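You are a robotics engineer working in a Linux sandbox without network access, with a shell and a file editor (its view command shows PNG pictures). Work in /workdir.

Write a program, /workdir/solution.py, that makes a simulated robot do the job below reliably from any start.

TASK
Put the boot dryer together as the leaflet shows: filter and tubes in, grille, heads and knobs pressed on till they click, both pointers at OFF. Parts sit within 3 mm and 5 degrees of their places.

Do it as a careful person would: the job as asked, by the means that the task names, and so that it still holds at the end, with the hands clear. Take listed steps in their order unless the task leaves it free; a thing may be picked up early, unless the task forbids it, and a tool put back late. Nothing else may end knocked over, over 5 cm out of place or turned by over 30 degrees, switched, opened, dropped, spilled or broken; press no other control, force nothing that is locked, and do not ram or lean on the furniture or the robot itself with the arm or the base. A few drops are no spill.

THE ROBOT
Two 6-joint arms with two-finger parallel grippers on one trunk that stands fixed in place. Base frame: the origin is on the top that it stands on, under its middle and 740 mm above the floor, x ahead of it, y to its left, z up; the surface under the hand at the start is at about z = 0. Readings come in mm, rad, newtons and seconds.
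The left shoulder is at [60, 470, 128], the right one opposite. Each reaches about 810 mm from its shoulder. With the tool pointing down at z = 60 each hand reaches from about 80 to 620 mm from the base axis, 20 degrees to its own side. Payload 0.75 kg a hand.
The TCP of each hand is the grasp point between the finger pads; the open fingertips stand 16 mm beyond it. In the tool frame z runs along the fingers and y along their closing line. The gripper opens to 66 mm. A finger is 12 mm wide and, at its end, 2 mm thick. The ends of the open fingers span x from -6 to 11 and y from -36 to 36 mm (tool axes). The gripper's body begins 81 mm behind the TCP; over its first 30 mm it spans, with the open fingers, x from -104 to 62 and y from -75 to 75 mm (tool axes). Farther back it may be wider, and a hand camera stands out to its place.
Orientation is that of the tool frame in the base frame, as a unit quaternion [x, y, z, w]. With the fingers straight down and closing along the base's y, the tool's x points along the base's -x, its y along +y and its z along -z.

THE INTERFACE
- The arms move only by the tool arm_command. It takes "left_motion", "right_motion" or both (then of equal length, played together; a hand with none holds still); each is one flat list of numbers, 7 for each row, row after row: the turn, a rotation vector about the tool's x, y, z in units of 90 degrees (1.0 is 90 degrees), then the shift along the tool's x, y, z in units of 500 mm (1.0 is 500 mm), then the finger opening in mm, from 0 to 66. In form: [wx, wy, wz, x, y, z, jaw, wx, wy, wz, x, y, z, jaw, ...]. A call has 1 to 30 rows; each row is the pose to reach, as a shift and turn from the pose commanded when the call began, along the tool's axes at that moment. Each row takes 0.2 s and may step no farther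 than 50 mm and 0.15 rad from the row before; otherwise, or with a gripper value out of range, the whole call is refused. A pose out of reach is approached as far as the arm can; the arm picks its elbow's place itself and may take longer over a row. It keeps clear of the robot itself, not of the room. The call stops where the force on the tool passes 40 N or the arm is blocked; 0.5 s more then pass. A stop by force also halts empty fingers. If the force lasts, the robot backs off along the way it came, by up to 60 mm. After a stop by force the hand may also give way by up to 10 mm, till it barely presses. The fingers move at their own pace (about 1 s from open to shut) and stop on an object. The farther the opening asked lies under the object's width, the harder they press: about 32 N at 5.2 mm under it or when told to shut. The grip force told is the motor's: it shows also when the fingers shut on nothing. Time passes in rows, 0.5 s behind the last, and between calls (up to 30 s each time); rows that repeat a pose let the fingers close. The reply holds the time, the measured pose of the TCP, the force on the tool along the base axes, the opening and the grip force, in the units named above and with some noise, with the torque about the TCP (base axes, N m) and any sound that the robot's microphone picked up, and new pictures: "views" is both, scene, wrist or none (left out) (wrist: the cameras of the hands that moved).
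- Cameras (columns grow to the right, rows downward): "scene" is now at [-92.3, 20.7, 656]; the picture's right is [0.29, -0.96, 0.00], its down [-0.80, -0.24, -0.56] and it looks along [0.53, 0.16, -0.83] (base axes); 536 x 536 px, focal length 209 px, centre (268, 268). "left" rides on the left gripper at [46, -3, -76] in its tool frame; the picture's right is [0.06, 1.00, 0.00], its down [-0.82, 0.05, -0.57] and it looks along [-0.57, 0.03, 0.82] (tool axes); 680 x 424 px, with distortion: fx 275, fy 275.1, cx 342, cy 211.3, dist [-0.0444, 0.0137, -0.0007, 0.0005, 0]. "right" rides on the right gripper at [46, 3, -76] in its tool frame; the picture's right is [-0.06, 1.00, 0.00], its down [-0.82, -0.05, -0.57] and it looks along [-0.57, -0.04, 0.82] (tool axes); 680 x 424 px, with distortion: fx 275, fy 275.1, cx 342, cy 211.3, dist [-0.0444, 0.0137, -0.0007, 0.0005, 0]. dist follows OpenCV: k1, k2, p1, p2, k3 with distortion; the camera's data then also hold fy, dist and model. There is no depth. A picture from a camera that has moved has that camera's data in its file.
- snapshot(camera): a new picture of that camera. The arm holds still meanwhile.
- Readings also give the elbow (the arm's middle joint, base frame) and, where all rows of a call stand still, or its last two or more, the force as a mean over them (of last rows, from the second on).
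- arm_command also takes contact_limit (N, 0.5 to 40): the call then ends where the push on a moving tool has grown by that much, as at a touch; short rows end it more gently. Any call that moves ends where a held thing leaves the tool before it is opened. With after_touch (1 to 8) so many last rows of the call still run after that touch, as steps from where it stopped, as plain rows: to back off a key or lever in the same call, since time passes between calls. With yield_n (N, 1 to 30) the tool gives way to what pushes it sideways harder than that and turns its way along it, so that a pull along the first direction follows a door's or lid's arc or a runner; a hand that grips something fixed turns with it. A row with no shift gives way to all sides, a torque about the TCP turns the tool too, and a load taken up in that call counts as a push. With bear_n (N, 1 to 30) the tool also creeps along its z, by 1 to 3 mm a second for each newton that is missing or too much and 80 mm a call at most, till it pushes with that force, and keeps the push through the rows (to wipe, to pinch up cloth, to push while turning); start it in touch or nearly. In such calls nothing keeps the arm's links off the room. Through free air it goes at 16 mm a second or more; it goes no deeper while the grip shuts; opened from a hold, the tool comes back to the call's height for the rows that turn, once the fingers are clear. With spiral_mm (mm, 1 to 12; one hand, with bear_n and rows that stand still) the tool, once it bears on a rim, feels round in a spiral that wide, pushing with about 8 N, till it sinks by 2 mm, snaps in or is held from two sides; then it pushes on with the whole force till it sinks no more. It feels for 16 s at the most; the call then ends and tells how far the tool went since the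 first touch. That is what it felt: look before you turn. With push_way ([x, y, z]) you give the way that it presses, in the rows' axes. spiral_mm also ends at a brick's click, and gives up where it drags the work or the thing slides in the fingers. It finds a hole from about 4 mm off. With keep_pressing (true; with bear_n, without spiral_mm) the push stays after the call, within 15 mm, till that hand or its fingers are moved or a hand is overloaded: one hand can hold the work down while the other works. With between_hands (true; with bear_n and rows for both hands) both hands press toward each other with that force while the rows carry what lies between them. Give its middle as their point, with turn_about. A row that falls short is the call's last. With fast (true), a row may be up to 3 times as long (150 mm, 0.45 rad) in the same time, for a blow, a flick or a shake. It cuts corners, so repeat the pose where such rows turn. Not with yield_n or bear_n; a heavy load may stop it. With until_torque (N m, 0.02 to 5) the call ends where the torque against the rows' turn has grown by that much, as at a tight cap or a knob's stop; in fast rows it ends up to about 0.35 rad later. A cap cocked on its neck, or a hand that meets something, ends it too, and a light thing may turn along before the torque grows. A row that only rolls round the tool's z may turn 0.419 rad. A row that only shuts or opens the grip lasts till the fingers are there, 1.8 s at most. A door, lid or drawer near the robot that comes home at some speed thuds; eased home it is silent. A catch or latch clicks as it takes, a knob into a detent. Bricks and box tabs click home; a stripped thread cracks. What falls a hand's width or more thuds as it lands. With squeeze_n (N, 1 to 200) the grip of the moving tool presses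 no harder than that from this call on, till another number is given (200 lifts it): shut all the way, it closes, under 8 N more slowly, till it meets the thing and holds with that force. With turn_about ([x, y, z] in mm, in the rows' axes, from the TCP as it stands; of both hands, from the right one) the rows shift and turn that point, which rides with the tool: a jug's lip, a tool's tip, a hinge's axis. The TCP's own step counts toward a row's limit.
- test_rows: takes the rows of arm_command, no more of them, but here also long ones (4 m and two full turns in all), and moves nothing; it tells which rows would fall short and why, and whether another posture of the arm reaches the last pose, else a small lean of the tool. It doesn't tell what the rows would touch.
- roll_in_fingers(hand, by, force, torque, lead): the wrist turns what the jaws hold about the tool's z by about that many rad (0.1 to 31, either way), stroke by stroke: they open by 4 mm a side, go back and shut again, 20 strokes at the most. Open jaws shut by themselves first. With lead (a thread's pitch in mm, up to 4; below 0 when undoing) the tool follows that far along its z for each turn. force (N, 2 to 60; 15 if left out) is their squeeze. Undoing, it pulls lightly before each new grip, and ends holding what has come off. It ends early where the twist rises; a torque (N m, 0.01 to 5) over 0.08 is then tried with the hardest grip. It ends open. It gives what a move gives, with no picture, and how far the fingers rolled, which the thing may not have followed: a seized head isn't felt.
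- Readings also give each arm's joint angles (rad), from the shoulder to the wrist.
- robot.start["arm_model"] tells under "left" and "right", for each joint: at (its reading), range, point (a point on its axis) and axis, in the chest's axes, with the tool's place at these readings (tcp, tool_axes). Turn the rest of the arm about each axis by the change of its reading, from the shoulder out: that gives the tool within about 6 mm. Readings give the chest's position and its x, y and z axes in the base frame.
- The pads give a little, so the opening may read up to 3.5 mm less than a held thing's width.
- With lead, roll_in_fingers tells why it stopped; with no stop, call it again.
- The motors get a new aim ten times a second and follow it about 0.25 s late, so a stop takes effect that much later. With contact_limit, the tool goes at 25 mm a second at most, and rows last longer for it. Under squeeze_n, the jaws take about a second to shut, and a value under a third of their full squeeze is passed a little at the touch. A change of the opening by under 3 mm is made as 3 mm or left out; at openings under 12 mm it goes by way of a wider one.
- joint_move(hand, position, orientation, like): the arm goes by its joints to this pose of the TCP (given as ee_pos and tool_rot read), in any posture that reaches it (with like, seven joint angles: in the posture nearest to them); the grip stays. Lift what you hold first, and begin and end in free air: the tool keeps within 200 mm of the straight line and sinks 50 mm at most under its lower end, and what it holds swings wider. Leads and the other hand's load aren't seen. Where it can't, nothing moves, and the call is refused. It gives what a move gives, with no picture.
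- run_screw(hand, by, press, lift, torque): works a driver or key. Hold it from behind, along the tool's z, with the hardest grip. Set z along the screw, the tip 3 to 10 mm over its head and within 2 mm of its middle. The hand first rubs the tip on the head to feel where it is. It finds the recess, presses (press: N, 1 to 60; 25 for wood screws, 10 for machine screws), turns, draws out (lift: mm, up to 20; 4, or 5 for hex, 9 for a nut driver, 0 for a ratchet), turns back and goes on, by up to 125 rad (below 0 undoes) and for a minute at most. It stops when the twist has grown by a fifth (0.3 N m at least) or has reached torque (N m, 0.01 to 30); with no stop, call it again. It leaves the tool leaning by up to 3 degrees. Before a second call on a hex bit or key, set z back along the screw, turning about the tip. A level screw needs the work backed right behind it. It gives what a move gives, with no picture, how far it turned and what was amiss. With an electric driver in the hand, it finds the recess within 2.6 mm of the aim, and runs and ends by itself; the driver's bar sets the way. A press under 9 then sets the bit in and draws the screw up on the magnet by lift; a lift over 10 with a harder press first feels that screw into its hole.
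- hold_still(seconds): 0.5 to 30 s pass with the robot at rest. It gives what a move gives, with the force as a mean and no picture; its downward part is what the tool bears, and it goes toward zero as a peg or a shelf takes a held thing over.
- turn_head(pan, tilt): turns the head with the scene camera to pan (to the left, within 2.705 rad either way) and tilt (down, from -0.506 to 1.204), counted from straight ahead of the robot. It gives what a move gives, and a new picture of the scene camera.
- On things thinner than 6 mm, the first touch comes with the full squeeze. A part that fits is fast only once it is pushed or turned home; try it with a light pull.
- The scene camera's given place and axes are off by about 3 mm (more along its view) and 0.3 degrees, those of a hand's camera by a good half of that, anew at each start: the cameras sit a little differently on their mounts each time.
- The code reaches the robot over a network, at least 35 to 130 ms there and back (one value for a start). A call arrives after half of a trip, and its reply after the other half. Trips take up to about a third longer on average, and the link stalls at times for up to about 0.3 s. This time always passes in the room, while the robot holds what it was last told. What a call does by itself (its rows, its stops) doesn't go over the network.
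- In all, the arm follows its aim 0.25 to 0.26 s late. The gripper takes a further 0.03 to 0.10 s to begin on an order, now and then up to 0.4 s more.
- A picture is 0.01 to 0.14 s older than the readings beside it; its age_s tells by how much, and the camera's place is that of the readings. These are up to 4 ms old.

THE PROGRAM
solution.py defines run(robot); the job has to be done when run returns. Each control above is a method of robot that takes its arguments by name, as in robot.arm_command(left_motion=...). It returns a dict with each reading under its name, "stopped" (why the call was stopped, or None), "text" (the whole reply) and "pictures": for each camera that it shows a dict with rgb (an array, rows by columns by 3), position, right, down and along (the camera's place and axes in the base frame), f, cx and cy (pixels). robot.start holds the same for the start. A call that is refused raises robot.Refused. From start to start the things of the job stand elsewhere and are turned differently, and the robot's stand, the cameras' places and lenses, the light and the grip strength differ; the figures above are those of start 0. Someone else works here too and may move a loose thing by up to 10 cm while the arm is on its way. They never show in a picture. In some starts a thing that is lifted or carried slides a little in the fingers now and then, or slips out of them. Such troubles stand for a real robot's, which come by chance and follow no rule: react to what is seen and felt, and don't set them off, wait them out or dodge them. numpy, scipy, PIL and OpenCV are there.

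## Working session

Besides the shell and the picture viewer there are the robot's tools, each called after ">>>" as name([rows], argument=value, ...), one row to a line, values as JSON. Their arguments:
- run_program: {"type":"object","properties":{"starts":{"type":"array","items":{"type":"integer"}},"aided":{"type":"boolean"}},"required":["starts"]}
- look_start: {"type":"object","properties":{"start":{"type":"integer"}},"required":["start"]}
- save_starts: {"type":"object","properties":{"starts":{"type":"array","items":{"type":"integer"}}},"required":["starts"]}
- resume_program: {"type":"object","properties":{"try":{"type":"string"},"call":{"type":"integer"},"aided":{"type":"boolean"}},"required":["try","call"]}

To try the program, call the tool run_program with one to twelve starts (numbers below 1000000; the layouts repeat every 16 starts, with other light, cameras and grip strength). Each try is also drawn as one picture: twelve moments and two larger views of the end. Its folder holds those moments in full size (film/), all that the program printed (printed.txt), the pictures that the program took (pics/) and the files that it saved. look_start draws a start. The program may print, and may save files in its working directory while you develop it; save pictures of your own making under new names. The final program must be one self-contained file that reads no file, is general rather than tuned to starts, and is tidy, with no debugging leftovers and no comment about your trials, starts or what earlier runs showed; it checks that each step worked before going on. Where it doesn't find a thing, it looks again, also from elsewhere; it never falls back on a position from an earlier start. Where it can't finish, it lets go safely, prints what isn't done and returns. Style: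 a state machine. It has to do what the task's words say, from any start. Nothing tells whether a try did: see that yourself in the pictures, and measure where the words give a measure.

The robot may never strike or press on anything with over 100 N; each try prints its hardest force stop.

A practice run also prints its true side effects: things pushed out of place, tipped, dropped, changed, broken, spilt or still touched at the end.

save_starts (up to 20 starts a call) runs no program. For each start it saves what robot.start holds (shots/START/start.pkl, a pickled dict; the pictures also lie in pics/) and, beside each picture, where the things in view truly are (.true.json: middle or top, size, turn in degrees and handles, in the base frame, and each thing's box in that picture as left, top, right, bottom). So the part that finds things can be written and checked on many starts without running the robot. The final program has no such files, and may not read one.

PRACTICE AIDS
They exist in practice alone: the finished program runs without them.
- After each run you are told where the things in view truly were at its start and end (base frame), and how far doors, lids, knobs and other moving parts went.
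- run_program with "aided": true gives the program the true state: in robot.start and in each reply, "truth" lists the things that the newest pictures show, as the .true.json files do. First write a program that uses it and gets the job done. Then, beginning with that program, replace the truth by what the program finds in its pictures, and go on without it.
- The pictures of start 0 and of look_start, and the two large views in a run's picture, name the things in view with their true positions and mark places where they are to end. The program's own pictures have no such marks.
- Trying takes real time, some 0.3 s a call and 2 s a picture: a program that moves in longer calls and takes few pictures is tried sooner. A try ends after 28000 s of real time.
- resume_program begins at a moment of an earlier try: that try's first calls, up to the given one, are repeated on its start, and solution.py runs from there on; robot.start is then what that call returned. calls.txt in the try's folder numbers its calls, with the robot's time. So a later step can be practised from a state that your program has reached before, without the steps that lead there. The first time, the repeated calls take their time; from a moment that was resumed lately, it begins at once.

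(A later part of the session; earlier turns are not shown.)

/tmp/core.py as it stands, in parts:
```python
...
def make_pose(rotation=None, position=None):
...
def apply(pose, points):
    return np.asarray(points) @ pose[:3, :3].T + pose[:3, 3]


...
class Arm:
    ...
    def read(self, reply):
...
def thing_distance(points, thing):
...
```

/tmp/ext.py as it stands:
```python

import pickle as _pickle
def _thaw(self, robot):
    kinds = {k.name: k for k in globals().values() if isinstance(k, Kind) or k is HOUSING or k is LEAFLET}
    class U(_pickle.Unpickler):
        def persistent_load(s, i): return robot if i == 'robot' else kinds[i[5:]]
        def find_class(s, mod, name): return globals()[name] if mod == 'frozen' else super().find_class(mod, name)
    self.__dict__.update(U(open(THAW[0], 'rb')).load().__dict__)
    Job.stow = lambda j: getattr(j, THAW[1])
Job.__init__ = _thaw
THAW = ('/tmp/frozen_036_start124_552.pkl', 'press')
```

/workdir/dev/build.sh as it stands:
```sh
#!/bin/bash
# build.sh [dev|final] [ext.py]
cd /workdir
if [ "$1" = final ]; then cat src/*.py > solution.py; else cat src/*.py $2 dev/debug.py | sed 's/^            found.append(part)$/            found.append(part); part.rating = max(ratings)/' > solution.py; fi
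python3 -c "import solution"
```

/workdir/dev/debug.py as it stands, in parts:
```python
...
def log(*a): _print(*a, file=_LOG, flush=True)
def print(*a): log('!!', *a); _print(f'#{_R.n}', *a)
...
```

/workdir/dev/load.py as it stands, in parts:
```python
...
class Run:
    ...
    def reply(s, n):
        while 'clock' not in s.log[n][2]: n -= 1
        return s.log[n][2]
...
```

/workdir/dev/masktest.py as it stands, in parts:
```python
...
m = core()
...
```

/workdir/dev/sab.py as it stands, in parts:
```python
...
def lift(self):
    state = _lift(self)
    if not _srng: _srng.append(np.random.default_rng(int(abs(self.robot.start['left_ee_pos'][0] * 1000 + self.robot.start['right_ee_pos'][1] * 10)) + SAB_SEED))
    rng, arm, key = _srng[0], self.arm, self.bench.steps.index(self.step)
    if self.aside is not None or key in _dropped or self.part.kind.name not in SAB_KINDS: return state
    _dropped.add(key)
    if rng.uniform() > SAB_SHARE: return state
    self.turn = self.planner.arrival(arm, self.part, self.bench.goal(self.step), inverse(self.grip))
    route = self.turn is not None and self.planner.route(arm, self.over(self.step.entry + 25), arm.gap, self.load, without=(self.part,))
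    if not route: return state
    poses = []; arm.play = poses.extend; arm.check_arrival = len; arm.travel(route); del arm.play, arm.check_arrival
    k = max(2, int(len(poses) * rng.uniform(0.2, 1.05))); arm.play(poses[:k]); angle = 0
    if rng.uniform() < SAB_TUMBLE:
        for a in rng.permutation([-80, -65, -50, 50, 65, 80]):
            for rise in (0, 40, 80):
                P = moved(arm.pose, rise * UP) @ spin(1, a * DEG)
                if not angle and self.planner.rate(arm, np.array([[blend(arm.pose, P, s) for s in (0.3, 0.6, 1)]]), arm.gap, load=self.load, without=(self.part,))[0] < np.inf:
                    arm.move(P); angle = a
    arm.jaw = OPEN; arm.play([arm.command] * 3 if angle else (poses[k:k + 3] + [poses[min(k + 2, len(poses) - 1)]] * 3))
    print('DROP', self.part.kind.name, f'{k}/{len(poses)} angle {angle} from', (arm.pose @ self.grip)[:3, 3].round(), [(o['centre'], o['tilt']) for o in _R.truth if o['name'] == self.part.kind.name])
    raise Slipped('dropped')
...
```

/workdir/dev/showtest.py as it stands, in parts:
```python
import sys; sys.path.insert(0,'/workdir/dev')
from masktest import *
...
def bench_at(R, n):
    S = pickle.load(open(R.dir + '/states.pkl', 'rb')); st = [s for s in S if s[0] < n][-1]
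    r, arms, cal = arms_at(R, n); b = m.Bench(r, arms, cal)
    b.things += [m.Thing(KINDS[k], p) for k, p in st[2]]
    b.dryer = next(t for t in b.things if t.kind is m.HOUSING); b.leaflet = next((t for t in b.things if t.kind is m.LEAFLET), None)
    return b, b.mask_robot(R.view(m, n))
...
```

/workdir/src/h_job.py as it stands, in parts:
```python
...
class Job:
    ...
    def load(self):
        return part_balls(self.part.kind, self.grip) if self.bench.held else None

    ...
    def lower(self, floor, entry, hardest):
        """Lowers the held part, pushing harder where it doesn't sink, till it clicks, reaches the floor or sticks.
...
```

```bash
cd /workdir && dev/build.sh final && python3 dev/lint.py; cp solution.py /tmp/final_v2.py; rm -rf /tmp/src_final_v2; cp -r src /tmp/src_final_v2; ls runs/043_start307; for s in 211 307; do echo "== $s"; grep -n -A12 "^!!" runs/043_start$s/trace.txt | grep -v "fit \|push\|settled" | cut -c1-170; done
```

```text
[]
calls.txt
film
film.png
log.pkl
pics
printed.txt
solution.py
states.pkl
trace.txt
== 211
291:!! approach: the glove tube isn't where it was
292-#276 t=463.7 cpu=50 RECOVER
293-#279 t=468.2 cpu=50 SURVEY
294-   #281 fit-scene dryer base: m=0.91 n=439 s=0.62 d=[ 0.6  0.5 -0. ] [-0.   0.  -0.2]
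295-#281 t=472.2 cpu=50 CALIBRATE
296-#281 t=472.2 cpu=50 SEARCH
--
629:!! carry: the part slipped out of the fingers
630-#598 t=954.4 cpu=93 FOLLOW_SLIP
631-   lost boot head@[400.   90.2 311.1] lean 0 yaw -113.5
632-#598 t=954.4 cpu=93 RECOVER
633-#602 t=960.3 cpu=93 SURVEY
634-   #604 fit-scene dryer base: m=0.98 n=275 s=0.67 d=[-0.1  1.6  0. ] [-0.   0.   0.1]
635-#604 t=965.1 cpu=93 CALIBRATE
636-#604 t=965.1 cpu=93 SEARCH
--
746:!! The boot dryer is put together.
== 307
277:!! carry: the part slipped out of the fingers
278-#246 t=363.4 cpu=34 FOLLOW_SLIP
279-   lost glove tube@[367.4 -88.7 198. ] lean 0 yaw 78.7
280-#246 t=363.4 cpu=34 RECOVER
281-#250 t=368.8 cpu=34 SURVEY
282-   #253 fit-scene dryer base: m=0.88 n=439 s=0.48 d=[0.3 0.8 0. ] [ 0.   0.  -0.1]
283-#253 t=376.4 cpu=34 CALIBRATE
284-#253 t=376.4 cpu=34 SEARCH
--
365:!! stroke: the part slipped out of the fingers
366-#347 t=587.9 cpu=60 FOLLOW_SLIP
367-#350 t=591.8 cpu=60 VERIFY
370-   RESULT glove tube@[424.5 -83.7 120.9] lean 1 yaw 114.4 rel [ 0.4 -0.1  0. ] survey turn -156.2 
371-#351 t=591.8 cpu=61 SURVEY
372-   #353 fit-scene dryer base: m=0.88 n=370 s=0.48 d=[0.1 1.8 0. ] [-0.  0. -0.]
373-#353 t=598.0 cpu=61 CALIBRATE
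374-#353 t=598.0 cpu=61 CHOOSE
375-#353 t=598.0 cpu=62 APPROACH left boot tube@[203.6 476.4  82.5] lean 0 yaw 0.0 tilt 20 aside=False
377-   #356 fit-scene dryer base: m=0.88 n=370 s=0.48 d=[0.2 1.8 0. ] [ 0.  0. -0.]
--
434:!! lift: the fingers are empty
435-#416 t=687.5 cpu=68 FOLLOW_SLIP
436-   lost boot tube@[412.4 244.4  82.6] lean 0 yaw 0.0
437-#416 t=687.5 cpu=68 RECOVER
438-#420 t=692.8 cpu=68 SURVEY
439-   #422 fit-scene dryer base: m=0.87 n=326 s=0.49 d=[0.3 1.6 0. ] [-0.  0. -0.]
440-#422 t=699.2 cpu=69 CALIBRATE
441-#422 t=699.2 cpu=69 SEARCH
--
621:!! carry: the part slipped out of the fingers
622-#608 t=1007.1 cpu=91 FOLLOW_SLIP
623-   lost boot head@[407.3  83.4 311.1] lean 0 yaw -113.4
624-#608 t=1007.1 cpu=91 RECOVER
625-#612 t=1012.5 cpu=91 SURVEY
626-   #614 fit-scene dryer base: m=0.88 n=278 s=0.48 d=[-0.8  1.4  0. ] [-0.  0.  0.]
627-#614 t=1017.4 cpu=91 CALIBRATE
628-#614 t=1017.4 cpu=91 SEARCH
--
741:!! The boot dryer is put together.
```

```bash
cd /workdir && sed -n 612,660p runs/043_start211/trace.txt | cut -c1-200; echo; sed -n 604,650p runs/043_start307/trace.txt | cut -c1-200
```

```text
#584 t=930.1 cpu=91 SURVEY
   #586 fit-scene dryer base: m=0.97 n=274 s=0.67 d=[-0.1  1.6  0. ] [-0.   0.   0.1]
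#586 t=936.9 cpu=91 CALIBRATE
#586 t=936.9 cpu=91 CHOOSE
#586 t=936.9 cpu=92 APPROACH left boot head@[257.9 308.2  25. ] lean 0 yaw 0.0 tilt 30 aside=False
   #588 fit boot head: m=0.89 n=141 s=0.47 d=[-0.9 -0.6 -1. ] [-0.5  0.2  0. ]
   #589 fit-scene dryer base: m=0.98 n=241 s=0.66 d=[-0.   1.5  0. ] [-0.   0.   0.1]
#589 t=943.3 cpu=92 TAKE
   #591 fit boot head: m=0.89 n=139 s=0.45 d=[-0.1 -0.4  0.1] [-0.2  0.1 -0. ]
   settled [-0.1  1.1 -0.2] [0.  0.2 0.3] #592
   settled [-0.3 -0.9  0.3] [ 0.   0.2 -0.4] #594
#595 t=950.2 cpu=92 LIFT
   #597 fit boot head: m=0.96 n=89 s=0.46 d=[-1.9  0.1 -2.7] [-0.1  0.   0. ]
   #597 fit boot head: m=0.94 n=90 s=0.47 d=[-1.8  0.1 -2.8] [-0.2 -0.1  0. ]
   pads in part [ 1.8 -0.4 30.8] gap 52.2 boot head@[254.7 309.8  66. ] lean 1 yaw -0.1 
#597 t=951.6 cpu=93 CARRY
   #598 t=954.4 arm_command {} | heard: thud / stopped in row 8 (left hand): the held thing left the tool; the commanded pose is now the measured one
!! carry: the part slipped out of the fingers
#598 t=954.4 cpu=93 FOLLOW_SLIP
   lost boot head@[400.   90.2 311.1] lean 0 yaw -113.5
#598 t=954.4 cpu=93 RECOVER
#602 t=960.3 cpu=93 SURVEY
   #604 fit-scene dryer base: m=0.98 n=275 s=0.67 d=[-0.1  1.6  0. ] [-0.   0.   0.1]
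#604 t=965.1 cpu=93 CALIBRATE
#604 t=965.1 cpu=93 SEARCH
   #608 fit dryer base: m=0.79 n=169 s=0.52 d=[-0.9  0.5  0.3] [0.1 0.1 0.2]
   #610 fit dryer base: m=0.90 n=233 s=0.56 d=[0.5 0.2 0.1] [-0. -0.  0.]
   #612 fit dryer base: m=0.83 n=131 s=0.50 d=[-0.2  0.6 -0.4] [0.1 0.1 0. ]
   #615 fit dryer base: m=0.93 n=202 s=0.60 d=[0.2 0.2 0.3] [ 0. -0. -0.]
   #618 fit dryer base: m=0.68 n=59 s=0.39 d=[ 0.4 -0.2  0.2] [-0. -0. -0.]
   #623 fit dryer base: m=0.69 n=143 s=0.41 d=[-1.5  0.3  1. ] [-0.   0.2 -0.2]
   #625 fit dryer base: m=0.79 n=218 s=0.46 d=[ 0.   0.  -0.8] [-0.1 -0.1 -0.1]
   #628 fit dryer base: m=0.90 n=306 s=0.54 d=[ 0.4 -0.   0.7] [ 0.   0.  -0.1]
   #630 fit dryer base: none
   #632 fit dryer base: m=0.78 n=133 s=0.39 d=[-1.   0.6  0.9] [0.1 0.1 0.1]
   #633 search ['boot head'] 1.15 
      boot head@[462.9 323.9  27. ] lean 90 yaw 5.6 r=1.39
#633 t=1052.8 cpu=100 CHOOSE
#633 t=1052.8 cpu=100 INSPECT
   #635 fit boot head: m=0.90 n=108 s=0.46 d=[ 0.2  0.2 -0.6] [ 0.7 -0.4 -0. ]
#635 t=1061.1 cpu=100 CHOOSE
#635 t=1061.1 cpu=101 APPROACH left boot head@[154.9 213.9  25. ] lean 0 yaw 0.0 tilt 30 aside=False
   #638 fit boot head: m=0.94 n=141 s=0.48 d=[ 3.7  2.3 -1.1] [-0.2  0.5 -0. ]
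   #639 fit-scene dryer base: m=0.98 n=275 s=0.67 d=[-0.1  1.4  0. ] [-0.  0.  0.]
#639 t=1071.5 cpu=101 TAKE
   #641 fit boot head: m=0.93 n=140 s=0.45 d=[-0.2 -0.2 -0. ] [-0.1  0.1 -0. ]
   settled [-0.1  0.2 -1. ] [-0.1  0.1 -0.1] #643
   settled [ 1.1 -0.  -0.3] [ 0.1 -0.1  0.2] #645
#646 t=1079.9 cpu=101 LIFT

#594 t=984.5 cpu=89 SURVEY
   #596 fit-scene dryer base: m=0.88 n=277 s=0.48 d=[-0.8  1.5  0. ] [-0.  0.  0.]
#596 t=990.6 cpu=89 CALIBRATE
#596 t=990.6 cpu=89 CHOOSE
#596 t=990.6 cpu=90 APPROACH left boot head@[260.8 304.   25. ] lean 0 yaw 0.0 tilt 30 aside=False
   #598 fit boot head: m=0.95 n=141 s=0.49 d=[ 1.3 -1.7 -1. ] [-0.5  0.2  0. ]
   #599 fit-scene dryer base: m=0.86 n=237 s=0.50 d=[-0.1  1.5  0. ] [-0.  0.  0.]
#599 t=996.9 cpu=90 TAKE
   #601 fit boot head: m=0.93 n=139 s=0.44 d=[ 0.1 -0.2  0.3] [-0.1 -0.   0. ]
   settled [-0.7  0.7  1.5] [-0.1 -0.3 -0. ] #602
   settled [ 0.2 -0.3  1.1] [ 0.1  0.2 -0. ] #604
#605 t=1003.2 cpu=90 LIFT
   #607 fit boot head: m=0.88 n=89 s=0.42 d=[-2.1  1.4  0.9] [ 0.5 -0.3 -0. ]
   #607 fit boot head: m=0.90 n=89 s=0.44 d=[-2.1  1.4  1. ] [ 0.4 -0.3 -0. ]
   pads in part [ 2.3 -0.8 28.2] gap 52.3 boot head@[259.4 305.2  67.4] lean 0 yaw -0.0 
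#607 t=1004.6 cpu=90 CARRY
   #608 t=1007.1 arm_command {} | heard: thud / stopped in row 8 (left hand): the held thing left the tool; the commanded pose is now the measured one
!! carry: the part slipped out of the fingers
#608 t=1007.1 cpu=91 FOLLOW_SLIP
   lost boot head@[407.3  83.4 311.1] lean 0 yaw -113.4
#608 t=1007.1 cpu=91 RECOVER
#612 t=1012.5 cpu=91 SURVEY
   #614 fit-scene dryer base: m=0.88 n=278 s=0.48 d=[-0.8  1.4  0. ] [-0.  0.  0.]
#614 t=1017.4 cpu=91 CALIBRATE
#614 t=1017.4 cpu=91 SEARCH
   #618 fit dryer base: m=0.75 n=228 s=0.47 d=[-0.7  0.3 -0.5] [0.  0.1 0.1]
   #620 fit dryer base: m=0.76 n=206 s=0.37 d=[ 0.3  0.4 -0.1] [0.1 0.  0. ]
   #622 fit dryer base: m=0.85 n=172 s=0.47 d=[0.  0.3 0. ] [ 0.  0. -0.]
   #625 fit dryer base: m=0.73 n=146 s=0.47 d=[-0.9  0.6  0.3] [0.  0.1 0.1]
   #628 fit dryer base: m=0.70 n=73 s=0.37 d=[-0.6 -0.2 -0.8] [ 0.   0.1 -0. ]
   #633 fit dryer base: m=0.76 n=196 s=0.44 d=[-1.2 -1.   0.2] [-0.1  0.  -0. ]
   #635 fit dryer base: m=0.70 n=200 s=0.43 d=[ 1.2 -3.3 -3.3] [-0.1 -0.3  0.1]
   #638 fit dryer base: m=0.77 n=111 s=0.42 d=[-0.1 -1.1 -0.4] [-0.1 -0.   0.1]
   #640 fit dryer base: m=0.78 n=99 s=0.41 d=[-1.8  0.   0.4] [0.  0.2 0.1]
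   #642 fit dryer base: none
   #643 search ['boot head'] 1.15 
      boot head@[253.8 401.8  27. ] lean 90 yaw 94.6 r=1.31
#643 t=1104.9 cpu=98 CHOOSE
#643 t=1104.9 cpu=98 INSPECT
   #645 fit boot head: m=0.90 n=113 s=0.43 d=[-0.1  0.1 -0.4] [-1.3  0.3  0. ]
#645 t=1114.1 cpu=99 CHOOSE
#645 t=1114.1 cpu=99 APPROACH left boot head@[160.2 211.2  25. ] lean 0 yaw 0.0 tilt 30 aside=False
   #647 fit boot head: m=0.97 n=140 s=0.49 d=[ 4.1 -0.4 -1. ] [-0.3  0.3 -0. ]
   #648 fit-scene dryer base: m=0.89 n=278 s=0.49 d=[-0.4  1.8  0. ] [-0.   0.   0.1]
#648 t=1118.4 cpu=99 TAKE
   #650 fit boot head: m=0.94 n=139 s=0.47 d=[-0.1 -0.3  0.2] [-0.1  0.1  0. ]
   settled [ 0.   0.2 -0.1] [ 0.  -0.1 -0. ] #652
```

```bash
cd /workdir && python3 - <<'E'
import sys; sys.path.insert(0,'/workdir/dev')
from showtest import *
for name, n in (('043_start211', 598), ('043_start307', 608)):
    R = Run(name); a = R.reply(n - 1); r = R.log[n][2]; kw = R.log[n][1]
    print(name, a['left_ee_pos'], '->', r['left_ee_pos'], 'F', r['left_contact_force'], 'gap', r['left_finger_gap'], 'grip', a['left_gripper_force'])
    rows = np.array(kw['left_motion']).reshape(-1, 7); T = m.make_pose(m.Rotation.from_quat(a['left_tool_rot']).as_matrix(), a['left_ee_pos'])
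    P = np.array([m.apply(T, row[3:6] * 500) for row in rows]); print(P[:10].round(0).tolist())
    b, v = bench_at(R, n - 9)
    print([(t.kind.name, round(float(m.thing_distance(P[:10], t).min()))) for t in b.things])
E
grep -l "slipped" runs/03[0-9]_*/trace.txt runs/04*/trace.txt | while read f; do s=$(echo $f | sed 's/.*start\([0-9]*\).*/\1/'); grep -A2 "slipped" $f | grep -o "lost [a-z ]*\|^!! [a-z_]*" | tr '\n' ' ' | sed "s/^/layout $((s % 16)) start $s: /"; echo; done | sort -k2n
```

```text
043_start211 [253.9, 300.8, 79.8] -> [253.9, 300.7, 211.9] F [0.4, 0.5, -3.8] gap 0.0 grip 32.9
[[255.0, 300.0, 88.0], [257.0, 298.0, 104.0], [259.0, 296.0, 129.0], [259.0, 296.0, 159.0], [257.0, 299.0, 185.0], [256.0, 301.0, 201.0], [254.0, 302.0, 210.0], [254.0, 302.0, 210.0], [257.0, 298.0, 212.0], [259.0, 293.0, 213.0]]
[('dryer base', 115), ('leaflet', 312), ('glove head', 177), ('glove head', 381), ('air filter', 257), ('heat knob', 197), ('timer knob', 321), ('boot head', 112), ('filter grille', 248), ('boot tube', 344), ('boot tube', 250), ('boot head', 38), ('glove tube', 184), ('glove tube', 388)]
043_start307 [255.2, 305.6, 79.4] -> [255.4, 304.1, 206.8] F [-0.1, -0.1, -2.2] gap 7.5 grip 32.8
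[[256.0, 304.0, 88.0], [258.0, 302.0, 103.0], [260.0, 300.0, 128.0], [260.0, 300.0, 157.0], [258.0, 301.0, 183.0], [256.0, 303.0, 199.0], [254.0, 304.0, 208.0], [254.0, 304.0, 208.0], [257.0, 300.0, 209.0], [259.0, 295.0, 211.0]]
[('dryer base', 128), ('leaflet', 322), ('air filter', 269), ('heat knob', 209), ('glove head', 392), ('boot head', 38), ('timer knob', 334), ('glove head', 187), ('boot head', 113), ('filter grille', 261), ('boot tube', 261), ('glove tube', 196), ('glove tube', 399), ('boot tube', 355)]
layout 3 start 211: !! carry lost boot head 
layout 3 start 307: !! carry lost glove tube !! stroke !! carry lost boot head 
layout 8 start 136: !! carry lost boot head 
layout 15 start 79: !! align 
```

```bash
cd /workdir && dev/build.sh dev
```

```text
(no output)
```

>>> run_program(starts=[400,401,402,403,404,405,406,407,408,409,410,411])

```text
start 400: the program ran to its end; ended at 854 s after 592 calls; force stops 0; side effects: none; picture: runs/044_start400/film.png
truly, at the start (base frame, mm): dryer base middle [438.0, 13.0, 44.0], turned -92.0 degrees; air filter middle [209.0, 228.0, 11.0], turned 125.0 degrees; boot tube middle [352.0, 393.0, 83.0], turned 51.0 degrees; boot tube middle [412.0, 269.0, 83.0], turned 98.0 degrees; glove tube middle [326.0, 319.0, 55.0], turned -92.0 degrees; glove tube middle [293.0, 238.0, 55.0], turned -90.0 degrees; filter grille middle [257.0, -7.0, 14.0], turned -120.0 degrees; heat knob middle [304.0, -85.0, 11.0], turned 12.0 degrees; timer knob middle [272.0, -186.0, 11.0], turned -135.0 degrees; boot head middle [211.0, 138.0, 25.0], turned -123.0 degrees; boot head middle [271.0, 396.0, 25.0], turned 120.0 degrees; glove head middle [86.0, -184.0, 23.0], turned 52.0 degrees; glove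 head middle [125.0, -52.0, 23.0], turned 101.0 degrees; leaflet middle [655.0, 50.0, 133.0], turned -92.0 degrees
truly, at the end (base frame, mm): dryer base middle [438.0, 13.0, 44.0], turned -92.0 degrees; boot tube middle [485.0, 71.0, 149.0], turned 30.0 degrees; boot tube middle [481.0, -49.0, 149.0], turned -167.0 degrees; glove tube middle [448.0, 136.0, 121.0], turned -155.0 degrees; glove tube middle [438.0, -111.0, 121.0], turned 139.0 degrees; filter grille middle [402.0, 14.0, 80.0], turned -141.0 degrees; heat knob middle [395.0, 83.0, 77.0], turned -93.0 degrees; timer knob middle [389.0, -53.0, 77.0], turned -92.0 degrees; boot head middle [481.0, -49.0, 240.0], turned -146.0 degrees; boot head middle [485.0, 71.0, 240.0], turned -165.0 degrees; glove head middle [438.0, -111.0, 183.0], turned -19.0 degrees; glove head middle [448.0, 136.0, 183.0], turned 144.0 degrees
#592 The boot dryer is put together.
calls 592 cpu 62

start 401: the program ran to its end; ended at 954 s after 641 calls; force stops 0; side effects: none; picture: runs/044_start401/film.png
truly, at the start (base frame, mm): dryer base middle [260.0, 55.0, 44.0], turned -135.0 degrees; air filter middle [266.0, 369.0, 11.0], turned -117.0 degrees; boot tube middle [366.0, 536.0, 83.0], turned 61.0 degrees; boot tube middle [461.0, 244.0, 83.0], turned 43.0 degrees; glove tube middle [417.0, 341.0, 55.0], turned 66.0 degrees; glove tube middle [365.0, 308.0, 55.0], turned -159.0 degrees; filter grille middle [114.0, 152.0, 14.0], turned -44.0 degrees; heat knob middle [-31.0, 212.0, 11.0], turned -61.0 degrees; timer knob middle [-78.0, 147.0, 11.0], turned -2.0 degrees; boot head middle [185.0, 308.0, 25.0], turned -52.0 degrees; boot head middle [246.0, 496.0, 25.0], turned -4.0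 degrees; glove head middle [-59.0, -147.0, 23.0], turned 107.0 degrees; glove head middle [51.0, 252.0, 23.0], turned 26.0 degrees; leaflet middle [531.0, -461.0, 133.0], turned 45.0 degrees
truly, at the end (base frame, mm): dryer base middle [260.0, 55.0, 44.0], turned -135.0 degrees; air filter middle [235.0, 81.0, 77.0], turned -60.0 degrees; boot tube middle [335.0, 66.0, 149.0], turned 2.0 degrees; boot tube middle [250.0, -19.0, 149.0], turned 3.0 degrees; glove tube middle [176.0, -36.0, 121.0], turned 14.0 degrees; glove tube middle [352.0, 139.0, 121.0], turned 140.0 degrees; filter grille middle [235.0, 81.0, 80.0], turned -24.0 degrees; heat knob middle [276.0, 136.0, 77.0], turned -136.0 degrees; timer knob middle [180.0, 40.0, 77.0], turned -135.0 degrees; boot head middle [249.0, -19.0, 240.0], turned 160.0 degrees; boot head middle [335.0, 66.0, 240.0], turned 173.0 degrees; glove head middle [176.0, -36.0, 183.0], turned 45.0 degrees; glove head middle [352.0, 139.0, 183.0], turned -49.0 degrees; leaflet middle [531.0, -461.0, 133.0], turned 45.0 degrees
#641 The boot dryer is put together.
calls 641 cpu 93

start 402: the program ran to its end; ended at 878 s after 596 calls; force stops 0; side effects: none; picture: runs/044_start402/film.png
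truly, at the start (base frame, mm): dryer base middle [441.0, 57.0, 44.0], turned -86.0 degrees; air filter middle [182.0, 279.0, 11.0], turned 13.0 degrees; boot tube middle [374.0, 430.0, 83.0], turned -67.0 degrees; boot tube middle [498.0, 292.0, 83.0], turned -99.0 degrees; glove tube middle [363.0, 337.0, 55.0], turned -31.0 degrees; glove tube middle [412.0, 275.0, 55.0], turned -64.0 degrees; filter grille middle [123.0, 61.0, 14.0], turned 107.0 degrees; heat knob middle [287.0, -127.0, 11.0], turned 146.0 degrees; timer knob middle [143.0, -41.0, 11.0], turned 176.0 degrees; boot head middle [287.0, 102.0, 25.0], turned -26.0 degrees; boot head middle [249.0, 402.0, 25.0], turned 57.0 degrees; glove head middle [261.0, -199.0, 23.0], turned 70.0 degrees; glove head middle [246.0, 25.0, 23.0], turned 88.0 degrees; leaflet middle [670.0, 43.0, 133.0], turned -89.0 degrees
truly, at the end (base frame, mm): dryer base middle [441.0, 57.0, 44.0], turned -86.0 degrees; boot tube middle [490.0, 1.0, 149.0], turned 16.0 degrees; boot tube middle [482.0, 121.0, 149.0], turned -117.0 degrees; glove tube middle [454.0, -66.0, 121.0], turned -173.0 degrees; glove tube middle [437.0, 182.0, 121.0], turned -71.0 degrees; filter grille middle [405.0, 55.0, 80.0], turned 141.0 degrees; heat knob middle [390.0, 122.0, 77.0], turned -87.0 degrees; timer knob middle [400.0, -14.0, 77.0], turned -87.0 degrees; boot head middle [490.0, 1.0, 240.0], turned -5.0 degrees; boot head middle [481.0, 121.0, 240.0], turned -65.0 degrees; glove head middle [454.0, -66.0, 184.0], turned 82.0 degrees; glove head middle [437.0, 182.0, 183.0], turned 147.0 degrees
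#596 The boot dryer is put together.
calls 596 cpu 66

start 403: the program ran to its end; ended at 861 s after 590 calls; force stops 0; side effects: none; picture: runs/044_start403/film.png
truly, at the start (base frame, mm): dryer base middle [409.0, 42.0, 44.0], turned -90.0 degrees; air filter middle [273.0, 184.0, 11.0], turned 108.0 degrees; boot tube middle [197.0, 471.0, 83.0], turned -168.0 degrees; boot tube middle [403.0, 245.0, 83.0], turned -102.0 degrees; glove tube middle [293.0, 434.0, 55.0], turned 82.0 degrees; glove tube middle [366.0, 322.0, 55.0], turned -41.0 degrees; filter grille middle [257.0, 58.0, 14.0], turned 30.0 degrees; heat knob middle [254.0, -43.0, 11.0], turned -75.0 degrees; timer knob middle [202.0, -159.0, 11.0], turned -122.0 degrees; boot head middle [155.0, 211.0, 25.0], turned -72.0 degrees; boot head middle [254.0, 303.0, 25.0], turned -47.0 degrees; glove head middle [172.0, -240.0, 23.0], turned -52.0 degrees; glove head middle [160.0, 13.0, 23.0], turned -77.0 degrees; leaflet middle [641.0, 123.0, 133.0], turned -96.0 degrees
truly, at the end (base frame, mm): dryer base middle [409.0, 42.0, 44.0], turned -90.0 degrees; boot tube middle [453.0, 103.0, 149.0], turned 34.0 degrees; boot tube middle [454.0, -17.0, 149.0], turned -71.0 degrees; glove tube middle [413.0, 167.0, 121.0], turned 47.0 degrees; glove tube middle [415.0, -82.0, 121.0], turned 40.0 degrees; filter grille middle [373.0, 42.0, 80.0], turned 37.0 degrees; heat knob middle [362.0, 110.0, 77.0], turned -88.0 degrees; timer knob middle [363.0, -26.0, 77.0], turned -89.0 degrees; boot head middle [455.0, -17.0, 240.0], turned -114.0 degrees; boot head middle [453.0, 103.0, 240.0], turned -161.0 degrees; glove head middle [415.0, -82.0, 183.0], turned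 65.0 degrees; glove head middle [413.0, 167.0, 183.0], turned -47.0 degrees
#590 The boot dryer is put together.
calls 590 cpu 67

start 404: the program ran to its end; ended at 936 s after 611 calls; force stops 0; side effects: none; picture: runs/044_start404/film.png
truly, at the start (base frame, mm): dryer base middle [432.0, 11.0, 44.0], turned -84.0 degrees; air filter middle [133.0, 246.0, 11.0], turned 25.0 degrees; boot tube middle [294.0, 461.0, 83.0], turned 109.0 degrees; boot tube middle [522.0, 313.0, 83.0], turned 80.0 degrees; glove tube middle [364.0, 336.0, 55.0], turned 16.0 degrees; glove tube middle [287.0, 258.0, 55.0], turned -5.0 degrees; filter grille middle [180.0, 57.0, 14.0], turned -147.0 degrees; heat knob middle [230.0, -156.0, 11.0], turned -29.0 degrees; timer knob middle [230.0, -260.0, 11.0], turned 176.0 degrees; boot head middle [279.0, 168.0, 25.0], turned -91.0 degrees; boot head middle [217.0, 318.0, 25.0], turned 156.0 degrees; glove head middle [49.0, -157.0, 23.0], turned -119.0 degrees; glove head middle [227.0, -31.0, 23.0], turned 169.0 degrees; leaflet middle [658.0, -47.0, 133.0], turned -89.0 degrees
truly, at the end (base frame, mm): dryer base middle [432.0, 11.0, 44.0], turned -84.0 degrees; boot tube middle [483.0, -44.0, 149.0], turned 168.0 degrees; boot tube middle [471.0, 75.0, 149.0], turned 53.0 degrees; glove tube middle [449.0, -112.0, 121.0], turned 98.0 degrees; glove tube middle [425.0, 134.0, 121.0], turned -39.0 degrees; filter grille middle [396.0, 7.0, 80.0], turned -160.0 degrees; heat knob middle [379.0, 74.0, 77.0], turned -86.0 degrees; timer knob middle [393.0, -62.0, 77.0], turned -85.0 degrees; boot head middle [483.0, -44.0, 240.0], turned -79.0 degrees; boot head middle [471.0, 75.0, 240.0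], turned 48.0 degrees; glove head middle [449.0, -112.0, 183.0], turned -169.0 degrees; glove head middle [425.0, 134.0, 183.0], turned 162.0 degrees
#611 The boot dryer is put together.
calls 611 cpu 82

start 405: the program ran to its end; ended at 868 s after 622 calls; force stops 0; side effects: none; picture: runs/044_start405/film.png
truly, at the start (base frame, mm): dryer base middle [407.0, 2.0, 44.0], turned 92.0 degrees; air filter middle [194.0, 235.0, 11.0], turned -54.0 degrees; boot tube middle [217.0, 364.0, 83.0], turned 97.0 degrees; boot tube middle [406.0, 273.0, 83.0], turned 121.0 degrees; glove tube middle [259.0, 282.0, 55.0], turned 87.0 degrees; glove tube middle [223.0, 150.0, 55.0], turned 145.0 degrees; filter grille middle [241.0, 43.0, 14.0], turned 14.0 degrees; heat knob middle [167.0, -105.0, 11.0], turned -76.0 degrees; timer knob middle [234.0, -127.0, 11.0], turned -162.0 degrees; boot head middle [144.0, -26.0, 25.0], turned -56.0 degrees; boot head middle [101.0, 256.0, 25.0], turned -42.0 degrees; glove head middle [116.0, -216.0, 23.0], turned 177.0 degrees; glove head middle [235.0, -66.0, 23.0], turned 10.0 degrees; leaflet middle [622.0, -57.0, 133.0], turned -88.0 degrees
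truly, at the end (base frame, mm): dryer base middle [407.0, 2.0, 44.0], turned 92.0 degrees; boot tube middle [360.0, 61.0, 149.0], turned 81.0 degrees; boot tube middle [365.0, -59.0, 149.0], turned 82.0 degrees; glove tube middle [398.0, 126.0, 121.0], turned -35.0 degrees; glove tube middle [407.0, -122.0, 121.0], turned 120.0 degrees; filter grille middle [443.0, 3.0, 80.0], turned 10.0 degrees; heat knob middle [456.0, -64.0, 77.0], turned 92.0 degrees; timer knob middle [451.0, 72.0, 77.0], turned 93.0 degrees; boot head middle [365.0, -59.0, 240.0], turned -60.0 degrees; boot head middle [360.0, 60.0, 240.0], turned 110.0 degrees; glove head middle [407.0, -122.0, 183.0], turned -176.0 degrees; glove head middle [398.0, 126.0, 183.0], turned 5.0 degrees
#622 The boot dryer is put together.
calls 622 cpu 67

start 406: the program ran to its end; ended at 980 s after 630 calls; force stops 0; side effects: none; picture: runs/044_start406/film.png
truly, at the start (base frame, mm): dryer base middle [431.0, 46.0, 44.0], turned -90.0 degrees; air filter middle [236.0, 188.0, 11.0], turned -54.0 degrees; boot tube middle [315.0, 479.0, 83.0], turned -80.0 degrees; boot tube middle [380.0, 303.0, 83.0], turned -79.0 degrees; glove tube middle [268.0, 329.0, 55.0], turned 137.0 degrees; glove tube middle [166.0, 188.0, 55.0], turned 46.0 degrees; filter grille middle [254.0, 37.0, 14.0], turned -111.0 degrees; heat knob middle [121.0, 26.0, 11.0], turned 163.0 degrees; timer knob middle [163.0, -108.0, 11.0], turned 40.0 degrees; boot head middle [129.0, 108.0, 25.0], turned -120.0 degrees; boot head middle [157.0, 315.0, 25.0], turned -49.0 degrees; glove head middle [262.0, -178.0, 23.0], turned -118.0 degrees; glove head middle [276.0, -93.0, 23.0], turned -62.0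 degrees; leaflet middle [641.0, 70.0, 133.0], turned -89.0 degrees
truly, at the end (base frame, mm): dryer base middle [431.0, 46.0, 44.0], turned -90.0 degrees; boot tube middle [475.0, -14.0, 149.0], turned 167.0 degrees; boot tube middle [476.0, 106.0, 149.0], turned -99.0 degrees; glove tube middle [437.0, 170.0, 121.0], turned 139.0 degrees; glove tube middle [435.0, -78.0, 121.0], turned 8.0 degrees; filter grille middle [395.0, 46.0, 80.0], turned -107.0 degrees; heat knob middle [385.0, 114.0, 77.0], turned -91.0 degrees; timer knob middle [384.0, -22.0, 77.0], turned -91.0 degrees; boot head middle [475.0, -14.0, 240.0], turned 172.0 degrees; boot head middle [476.0, 106.0, 240.0], turned 88.0 degrees; glove head middle [435.0, -78.0, 183.0], turned -173.0 degrees; glove head middle [437.0, 170.0, 183.0], turned -55.0 degrees
#630 The boot dryer is put together.
calls 630 cpu 78

start 407: the program ran to its end; ended at 799 s after 572 calls; force stops 0; side effects: none; picture: runs/044_start407/film.png
truly, at the start (base frame, mm): dryer base middle [253.0, 66.0, 44.0], turned -128.0 degrees; air filter middle [294.0, 334.0, 11.0], turned 39.0 degrees; boot tube middle [543.0, 462.0, 83.0], turned 177.0 degrees; boot tube middle [422.0, 223.0, 83.0], turned -154.0 degrees; glove tube middle [357.0, 264.0, 55.0], turned 74.0 degrees; glove tube middle [363.0, 371.0, 55.0], turned 85.0 degrees; filter grille middle [130.0, 242.0, 14.0], turned -138.0 degrees; heat knob middle [32.0, 93.0, 11.0], turned -176.0 degrees; timer knob middle [-25.0, 202.0, 11.0], turned 143.0 degrees; boot head middle [189.0, 297.0, 25.0], turned -124.0 degrees; boot head middle [350.0, 492.0, 25.0], turned -144.0 degrees; glove head middle [-95.0, 146.0, 23.0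], turned -128.0 degrees; glove head middle [52.0, 182.0, 23.0], turned -133.0 degrees; leaflet middle [531.0, -461.0, 133.0], turned 45.0 degrees
truly, at the end (base frame, mm): dryer base middle [253.0, 66.0, 44.0], turned -128.0 degrees; air filter middle [224.0, 89.0, 77.0], turned -29.0 degrees; boot tube middle [252.0, -8.0, 149.0], turned 106.0 degrees; boot tube middle [325.0, 87.0, 149.0], turned -178.0 degrees; glove tube middle [181.0, -35.0, 121.0], turned 29.0 degrees; glove tube middle [332.0, 161.0, 121.0], turned 58.0 degrees; filter grille middle [224.0, 88.0, 80.0], turned 154.0 degrees; heat knob middle [257.0, 148.0, 77.0], turned -128.0 degrees; timer knob middle [175.0, 41.0, 77.0], turned -127.0 degrees; boot head middle [252.0, -8.0, 240.0], turned -13.0 degrees; boot head middle [325.0, 86.0, 241.0], turned 161.0 degrees; glove head middle [180.0, -35.0, 183.0], turned -76.0 degrees; glove head middle [332.0, 161.0, 183.0], turned -81.0 degrees; leaflet middle [531.0, -461.0, 133.0], turned 45.0 degrees
#572 The boot dryer is put together.
calls 572 cpu 61

start 408: the program ran to its end; ended at 835 s after 580 calls; force stops 0; side effects: none; picture: runs/044_start408/film.png
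truly, at the start (base frame, mm): dryer base middle [372.0, 100.0, 44.0], turned -82.0 degrees; air filter middle [63.0, 226.0, 11.0], turned -128.0 degrees; boot tube middle [258.0, 341.0, 20.0], turned -145.0 degrees; boot tube middle [433.0, 339.0, 83.0], turned 18.0 degrees; glove tube middle [324.0, 438.0, 16.0], turned -67.0 degrees; glove tube middle [364.0, 355.0, 55.0], turned -80.0 degrees; filter grille middle [81.0, 70.0, 14.0], turned -91.0 degrees; heat knob middle [121.0, -49.0, 11.0], turned -71.0 degrees; timer knob middle [215.0, -61.0, 11.0], turned 21.0 degrees; boot head middle [212.0, 236.0, 25.0], turned -80.0 degrees; boot head middle [215.0, 316.0, 25.0], turned -2.0 degrees; glove head middle [215.0, -221.0, 23.0], turned -143.0 degrees; glove head middle [201.0, 136.0, 23.0], turned 172.0 degrees
truly, at the end (base frame, mm): dryer base middle [372.0, 100.0, 44.0], turned -82.0 degrees; boot tube middle [425.0, 46.0, 149.0], turned -106.0 degrees; boot tube middle [409.0, 165.0, 149.0], turned -2.0 degrees; glove tube middle [394.0, -22.0, 121.0], turned -35.0 degrees; glove tube middle [361.0, 223.0, 121.0], turned 143.0 degrees; filter grille middle [337.0, 95.0, 80.0], turned -53.0 degrees; heat knob middle [318.0, 161.0, 77.0], turned -83.0 degrees; timer knob middle [336.0, 26.0, 77.0], turned -84.0 degrees; boot head middle [425.0, 46.0, 240.0], turned -149.0 degrees; boot head middle [410.0, 165.0, 241.0], turned -110.0 degrees; glove head middle [394.0, -22.0, 183.0], turned 85.0 degrees; glove head middle [361.0, 223.0, 184.0], turned 66.0 degrees
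#580 The boot dryer is put together.
calls 580 cpu 65

start 409: the program ran to its end; ended at 1025 s after 678 calls; force stops 0; side effects: none; picture: runs/044_start409/film.png
truly, at the start (base frame, mm): dryer base middle [427.0, 27.0, 44.0], turned -98.0 degrees; air filter middle [194.0, 76.0, 11.0], turned 176.0 degrees; boot tube middle [364.0, 387.0, 83.0], turned -152.0 degrees; boot tube middle [416.0, 240.0, 83.0], turned -72.0 degrees; glove tube middle [253.0, 294.0, 55.0], turned -70.0 degrees; glove tube middle [348.0, 282.0, 55.0], turned -71.0 degrees; filter grille middle [155.0, -18.0, 14.0], turned -79.0 degrees; heat knob middle [265.0, -21.0, 11.0], turned 128.0 degrees; timer knob middle [205.0, -139.0, 11.0], turned 139.0 degrees; boot head middle [142.0, 148.0, 25.0], turned -170.0 degrees; boot head middle [168.0, 289.0, 25.0], turned 115.0 degrees; glove head middle [70.0, -222.0, 23.0], turned -59.0 degrees; glove head middle [273.0, 70.0, 23.0], turned -12.0 degrees; leaflet middle [662.0, 65.0, 133.0], turned -92.0 degrees
truly, at the end (base frame, mm): dryer base middle [427.0, 27.0, 44.0], turned -98.0 degrees; boot tube middle [462.0, -39.0, 149.0], turned 108.0 degrees; boot tube middle [481.0, 80.0, 149.0], turned -71.0 degrees; glove tube middle [413.0, -96.0, 121.0], turned 152.0 degrees; glove tube middle [450.0, 149.0, 121.0], turned -115.0 degrees; filter grille middle [391.0, 32.0, 80.0], turned -45.0 degrees; heat knob middle [391.0, 101.0, 77.0], turned -99.0 degrees; timer knob middle [371.0, -33.0, 77.0], turned -100.0 degrees; boot head middle [462.0, -39.0, 240.0], turned 126.0 degrees; boot head middle [481.0, 80.0, 240.0], turned 28.0 degrees; glove head middle [413.0, -96.0, 183.0], turned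 -157.0 degrees; glove head middle [450.0, 148.0, 184.0], turned 9.0 degrees
#384 carry: the part slipped out of the fingers
#678 The boot dryer is put together.
calls 678 cpu 92

start 410: the program ran to its end; ended at 785 s after 562 calls; force stops 0; side effects: none; picture: runs/044_start410/film.png
truly, at the start (base frame, mm): dryer base middle [361.0, 88.0, 44.0], turned -91.0 degrees; air filter middle [44.0, 193.0, 11.0], turned 8.0 degrees; boot tube middle [287.0, 490.0, 83.0], turned 126.0 degrees; boot tube middle [431.0, 310.0, 83.0], turned 124.0 degrees; glove tube middle [333.0, 415.0, 55.0], turned -91.0 degrees; glove tube middle [206.0, 264.0, 55.0], turned -89.0 degrees; filter grille middle [195.0, 85.0, 14.0], turned -93.0 degrees; heat knob middle [185.0, -43.0, 11.0], turned -52.0 degrees; timer knob middle [277.0, -158.0, 11.0], turned -28.0 degrees; boot head middle [107.0, 108.0, 25.0], turned -142.0 degrees; boot head middle [214.0, 357.0, 25.0], turned 176.0 degrees; glove head middle [245.0, -269.0, 23.0], turned -48.0 degrees; glove head middle [117.0, -21.0, 23.0], turned -156.0 degrees; leaflet middle [587.0, 140.0, 133.0], turned -92.0 degrees
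truly, at the end (base frame, mm): dryer base middle [361.0, 88.0, 44.0], turned -91.0 degrees; boot tube middle [408.0, 147.0, 149.0], turned 72.0 degrees; boot tube middle [405.0, 27.0, 149.0], turned 116.0 degrees; glove tube middle [364.0, -36.0, 121.0], turned 139.0 degrees; glove tube middle [369.0, 212.0, 121.0], turned -81.0 degrees; filter grille middle [325.0, 89.0, 80.0], turned -89.0 degrees; heat knob middle [317.0, 157.0, 77.0], turned -91.0 degrees; timer knob middle [314.0, 21.0, 77.0], turned -91.0 degrees; boot head middle [409.0, 147.0, 241.0], turned -102.0 degrees; boot head middle [405.0, 27.0, 240.0], turned -95.0 degrees; glove head middle [364.0, -36.0, 183.0], turned -163.0 degrees; glove head middle [369.0, 212.0, 183.0], turned -116.0 degrees
#562 The boot dryer is put together.
calls 562 cpu 75

start 411: the program ran to its end; ended at 876 s after 590 calls; force stops 0; side effects: none; picture: runs/044_start411/film.png
truly, at the start (base frame, mm): dryer base middle [435.0, 41.0, 44.0], turned -100.0 degrees; air filter middle [257.0, 196.0, 11.0], turned -16.0 degrees; boot tube middle [486.0, 402.0, 83.0], turned -114.0 degrees; boot tube middle [397.0, 272.0, 83.0], turned -14.0 degrees; glove tube middle [332.0, 343.0, 55.0], turned -9.0 degrees; glove tube middle [268.0, 310.0, 55.0], turned -44.0 degrees; filter grille middle [264.0, 108.0, 14.0], turned -76.0 degrees; heat knob middle [272.0, -133.0, 11.0], turned -27.0 degrees; timer knob middle [171.0, -140.0, 11.0], turned 95.0 degrees; boot head middle [164.0, 160.0, 25.0], turned -172.0 degrees; boot head middle [88.0, 272.0, 25.0], turned -77.0 degrees; glove head middle [127.0, -63.0, 23.0], turned -115.0 degrees; glove head middle [197.0, -31.0, 23.0],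 turned -84.0 degrees; leaflet middle [669.0, 61.0, 133.0], turned -89.0 degrees
truly, at the end (base frame, mm): dryer base middle [435.0, 41.0, 44.0], turned -100.0 degrees; boot tube middle [489.0, 92.0, 149.0], turned -141.0 degrees; boot tube middle [469.0, -26.0, 149.0], turned 73.0 degrees; glove tube middle [419.0, -82.0, 121.0], turned 52.0 degrees; glove tube middle [461.0, 162.0, 121.0], turned -57.0 degrees; filter grille middle [399.0, 47.0, 80.0], turned -66.0 degrees; heat knob middle [401.0, 116.0, 77.0], turned -101.0 degrees; timer knob middle [378.0, -18.0, 77.0], turned -100.0 degrees; boot head middle [469.0, -26.0, 240.0], turned 112.0 degrees; boot head middle [489.0, 92.0, 240.0], turned 61.0 degrees; glove head middle [419.0, -82.0, 183.0], turned -170.0 degrees; glove head middle [461.0, 162.0, 184.0], turned -15.0 degrees
#590 The boot dryer is put together.
calls 590 cpu 63
```

```bash
cd /workdir && cat > dev/nearmiss.py <<'E'
import sys, glob, re, os, pickle, numpy as np, collections
for pat in sys.argv[1:]:
  for d in sorted(glob.glob(f'runs/{pat}_*')):
    t = open(d + '/trace.txt').read(); c = collections.Counter(re.findall(r'cpu=\d+ ([A-Z_]+)', t))
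    L, fits = pickle.load(open(d + '/log.pkl', 'rb'))
    F = max(max(np.linalg.norm(r[s + '_contact_force']) for s in ('left', 'right')) for _, _, r in L if 'left_contact_force' in r)
    best = {}
    for f in fits:
        if f[6] and f[6]['count'] >= 40 and f[1] != 'dryer base': best[f[0], f[1]] = max(best.get((f[0], f[1]), 0), f[6]['matched'])
    low = sorted((round(v, 2), k[0], k[1]) for k, v in best.items())[:2]
    sounds = collections.Counter(re.findall(r'heard: ([a-z, ]+)', t))
    filt = re.findall(r'RESULT air filter.*rel \[(.*?)\]', t)[-1].split()[-1]
    print(d[-7:], *[f'{k.lower()[:5]}={c[k]}' for k in ('SEARCH', 'ALIGN', 'TAMP', 'TWIST', 'PUT_ASIDE', 'RECOVER') if c[k] not in (0, 12)], f'F={F:.0f} filt={filt}', {k.strip(): v for k, v in sounds.items()}, low)
E
python3 dev/nearmiss.py 043 044
```

```text
tart144 align=13 tamp=1 F=23 filt=0. {'snap': 7} [(0.56, 275, 'glove tube'), (0.64, 293, 'boot tube')]
tart203 align=14 tamp=1 F=22 filt=-0.3 {'snap': 7} [(0.58, 287, 'glove tube'), (0.61, 342, 'boot tube')]
tart206 tamp=1 F=22 filt=-0.7 {'snap': 7} [(0.67, 220, 'glove tube'), (0.67, 225, 'glove tube')]
tart211 searc=3 align=15 tamp=1 recov=2 F=24 filt=-0.7 {'snap': 7, 'thud': 1} [(0.04, 276, 'glove tube'), (0.66, 389, 'glove tube')]
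tart214 searc=1 tamp=1 F=25 filt=-0.1 {'snap': 7} [(0.72, 184, 'timer knob'), (0.72, 322, 'boot tube')]
tart215 tamp=1 F=24 filt=-0.8 {'snap': 7} [(0.71, 121, 'heat knob'), (0.74, 114, 'heat knob')]
tart216 searc=1 tamp=1 put_a=1 recov=1 F=26 filt=-0.4 {'snap': 7} [(0, 104, 'heat knob'), (0.58, 308, 'glove tube')]
tart301 align=14 twist=1 F=23 filt=-0.4 {'snap': 7} [(0.6, 344, 'glove tube'), (0.62, 340, 'glove tube')]
tart307 searc=3 tamp=1 put_a=1 recov=3 F=24 filt=-0.6 {'snap': 7, 'thud, thud': 1, 'thud': 1} [(0.63, 287, 'glove tube'), (0.67, 323, 'glove tube')]
tart312 searc=1 tamp=2 put_a=1 recov=1 F=36 filt=-0.4 {'snap': 7} [(0.07, 167, 'timer knob'), (0.6, 314, 'glove tube')]
tart330 tamp=1 F=24 filt=-0.7 {'snap': 7} [(0.74, 150, 'timer knob'), (0.75, 153, 'timer knob')]
tart334 searc=1 align=13 tamp=1 recov=1 F=24 filt=-0.4 {'snap': 7} [(0.1, 543, 'boot head'), (0.58, 235, 'glove tube')]
tart400 tamp=1 F=21 filt=-0.8 {'snap': 7} [(0.51, 250, 'glove tube'), (0.67, 414, 'glove head')]
tart401 searc=1 align=14 tamp=1 F=23 filt=-0.5 {'snap': 7} [(0.68, 138, 'heat knob'), (0.72, 141, 'heat knob')]
tart402 tamp=1 F=26 filt=-0.8 {'snap': 7} [(0.59, 285, 'glove tube'), (0.66, 565, 'boot tube')]
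tart403 tamp=1 F=24 filt=-0.4 {'snap': 7} [(0.61, 292, 'glove tube'), (0.63, 287, 'glove tube')]
tart404 searc=1 tamp=1 F=24 filt=-0.2 {'snap': 7} [(0.54, 307, 'glove tube'), (0.57, 302, 'glove tube')]
tart405 twist=2 F=21 filt=-0.6 {'snap': 7} [(0.69, 252, 'glove tube'), (0.7, 430, 'boot tube')]
tart406 searc=1 tamp=1 F=24 filt=0.6 {'snap': 7} [(0.63, 429, 'boot tube'), (0.64, 389, 'boot tube')]
tart407 tamp=1 F=22 filt=-0.9 {'snap': 7} [(0.76, 128, 'heat knob'), (0.77, 126, 'heat knob')]
tart408 tamp=1 put_a=1 F=24 filt=-0.7 {'snap': 7} [(0.68, 240, 'glove tube'), (0.7, 273, 'glove tube')]
tart409 searc=1 tamp=1 twist=1 put_a=1 recov=1 F=25 filt=-0.4 {'snap': 7, 'thud': 1} [(0.56, 605, 'boot tube'), (0.59, 312, 'glove tube')]
tart410 tamp=1 F=22 filt=-0.3 {'snap': 7} [(0.6, 261, 'glove tube'), (0.6, 266, 'glove tube')]
tart411 tamp=1 F=25 filt=-0.7 {'snap': 7} [(0.62, 405, 'glove head'), (0.67, 291, 'glove tube')]
```

```bash
cd /workdir && for a in 044_start400:250 044_start404:307 044_start409:605 043_start334:235; do python3 dev/over.py $a && cp /tmp/a.png /tmp/o_${a##*:}.png; f=runs/${a%%:*}/trace.txt; n=$(grep -n "#${a##*:} fit" $f | head -1 | cut -d: -f1); head -$n $f | grep -o "cpu=[0-9]* [A-Z_]*" | tail -1;  grep "#${a##*:} fit" $f; done; python3 - <<'E'
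import cv2, numpy as np
I=[cv2.imread(f'/tmp/o_{n}.png')[:640,280:1080] for n in (250,307,605,235)]
cv2.imwrite('/tmp/a.png', cv2.resize(np.vstack([np.hstack(I[:2]),np.hstack(I[2:])]),None,fx=.8,fy=.8,interpolation=cv2.INTER_AREA))
E
```

```text
cpu=33 TAKE
   #250 fit glove tube: m=0.51 n=378 s=0.24 d=[ 0.4  1.5 -0.4] [-0. -0. -0.]
cpu=54 PRESS
   #307 fit glove tube: m=0.54 n=184 s=0.29 d=[ 0.  -0.2 -0. ] [-0.2  0.  -0. ]
   #307 fit glove tube: m=0.54 n=184 s=0.29 d=[ 0.  -0.1 -0. ] [-0.2  0.  -0. ]
   #307 fit glove tube: m=0.49 n=183 s=0.28 d=[ 1.1  1.3 12.4] [ 1.5 -1.2  0. ]
   #307 fit glove tube: m=0.39 n=193 s=0.14 d=[ 0.7 -2.2 24.2] [-0.9 -0.6  0. ]
   #307 fit glove tube: m=0.38 n=230 s=0.17 d=[-13.4 -14.2  -8.5] [-5.2  5.  -0.1]
   #307 fit dryer base: m=0.88 n=99 s=0.40 d=[-0.2  0.3 -0. ] [0.1 0.1 0. ]
cpu=89 ALIGN
   #605 fit boot head: m=0.91 n=90 s=0.53 d=[ 0.1 -0.1  0. ] [-0.  -0.1  0. ]
   #605 fit boot head: m=0.92 n=90 s=0.54 d=[ 0.1 -0.1  0. ] [-0.  -0.1  0. ]
   #605 fit boot tube: m=0.56 n=88 s=0.26 d=[0.2 0.  0.1] [ 0. -0. -0.]
cpu=32 PRESS
   #235 fit glove tube: m=0.58 n=308 s=0.33 d=[-0.  -0.1  0. ] [-0.1  0.   0. ]
   #235 fit glove tube: m=0.58 n=308 s=0.33 d=[-0.  -0.1  0. ] [-0.1  0.   0. ]
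   #235 fit glove tube: m=0.49 n=313 s=0.26 d=[-0.5  0.5 11.1] [ 2.   1.8 -0. ]
   #235 fit glove tube: m=0.38 n=331 s=0.17 d=[ 5.2 -7.9 21.4] [ 1.   0.7 -0. ]
   #235 fit glove tube: m=0.42 n=219 s=0.20 d=[ 1.2 -0.2  1. ] [ 4.7  1.8 -0. ]
   #235 fit dryer base: m=0.84 n=151 s=0.40 d=[0.  0.3 0.2] [0.1 0.1 0. ]
```

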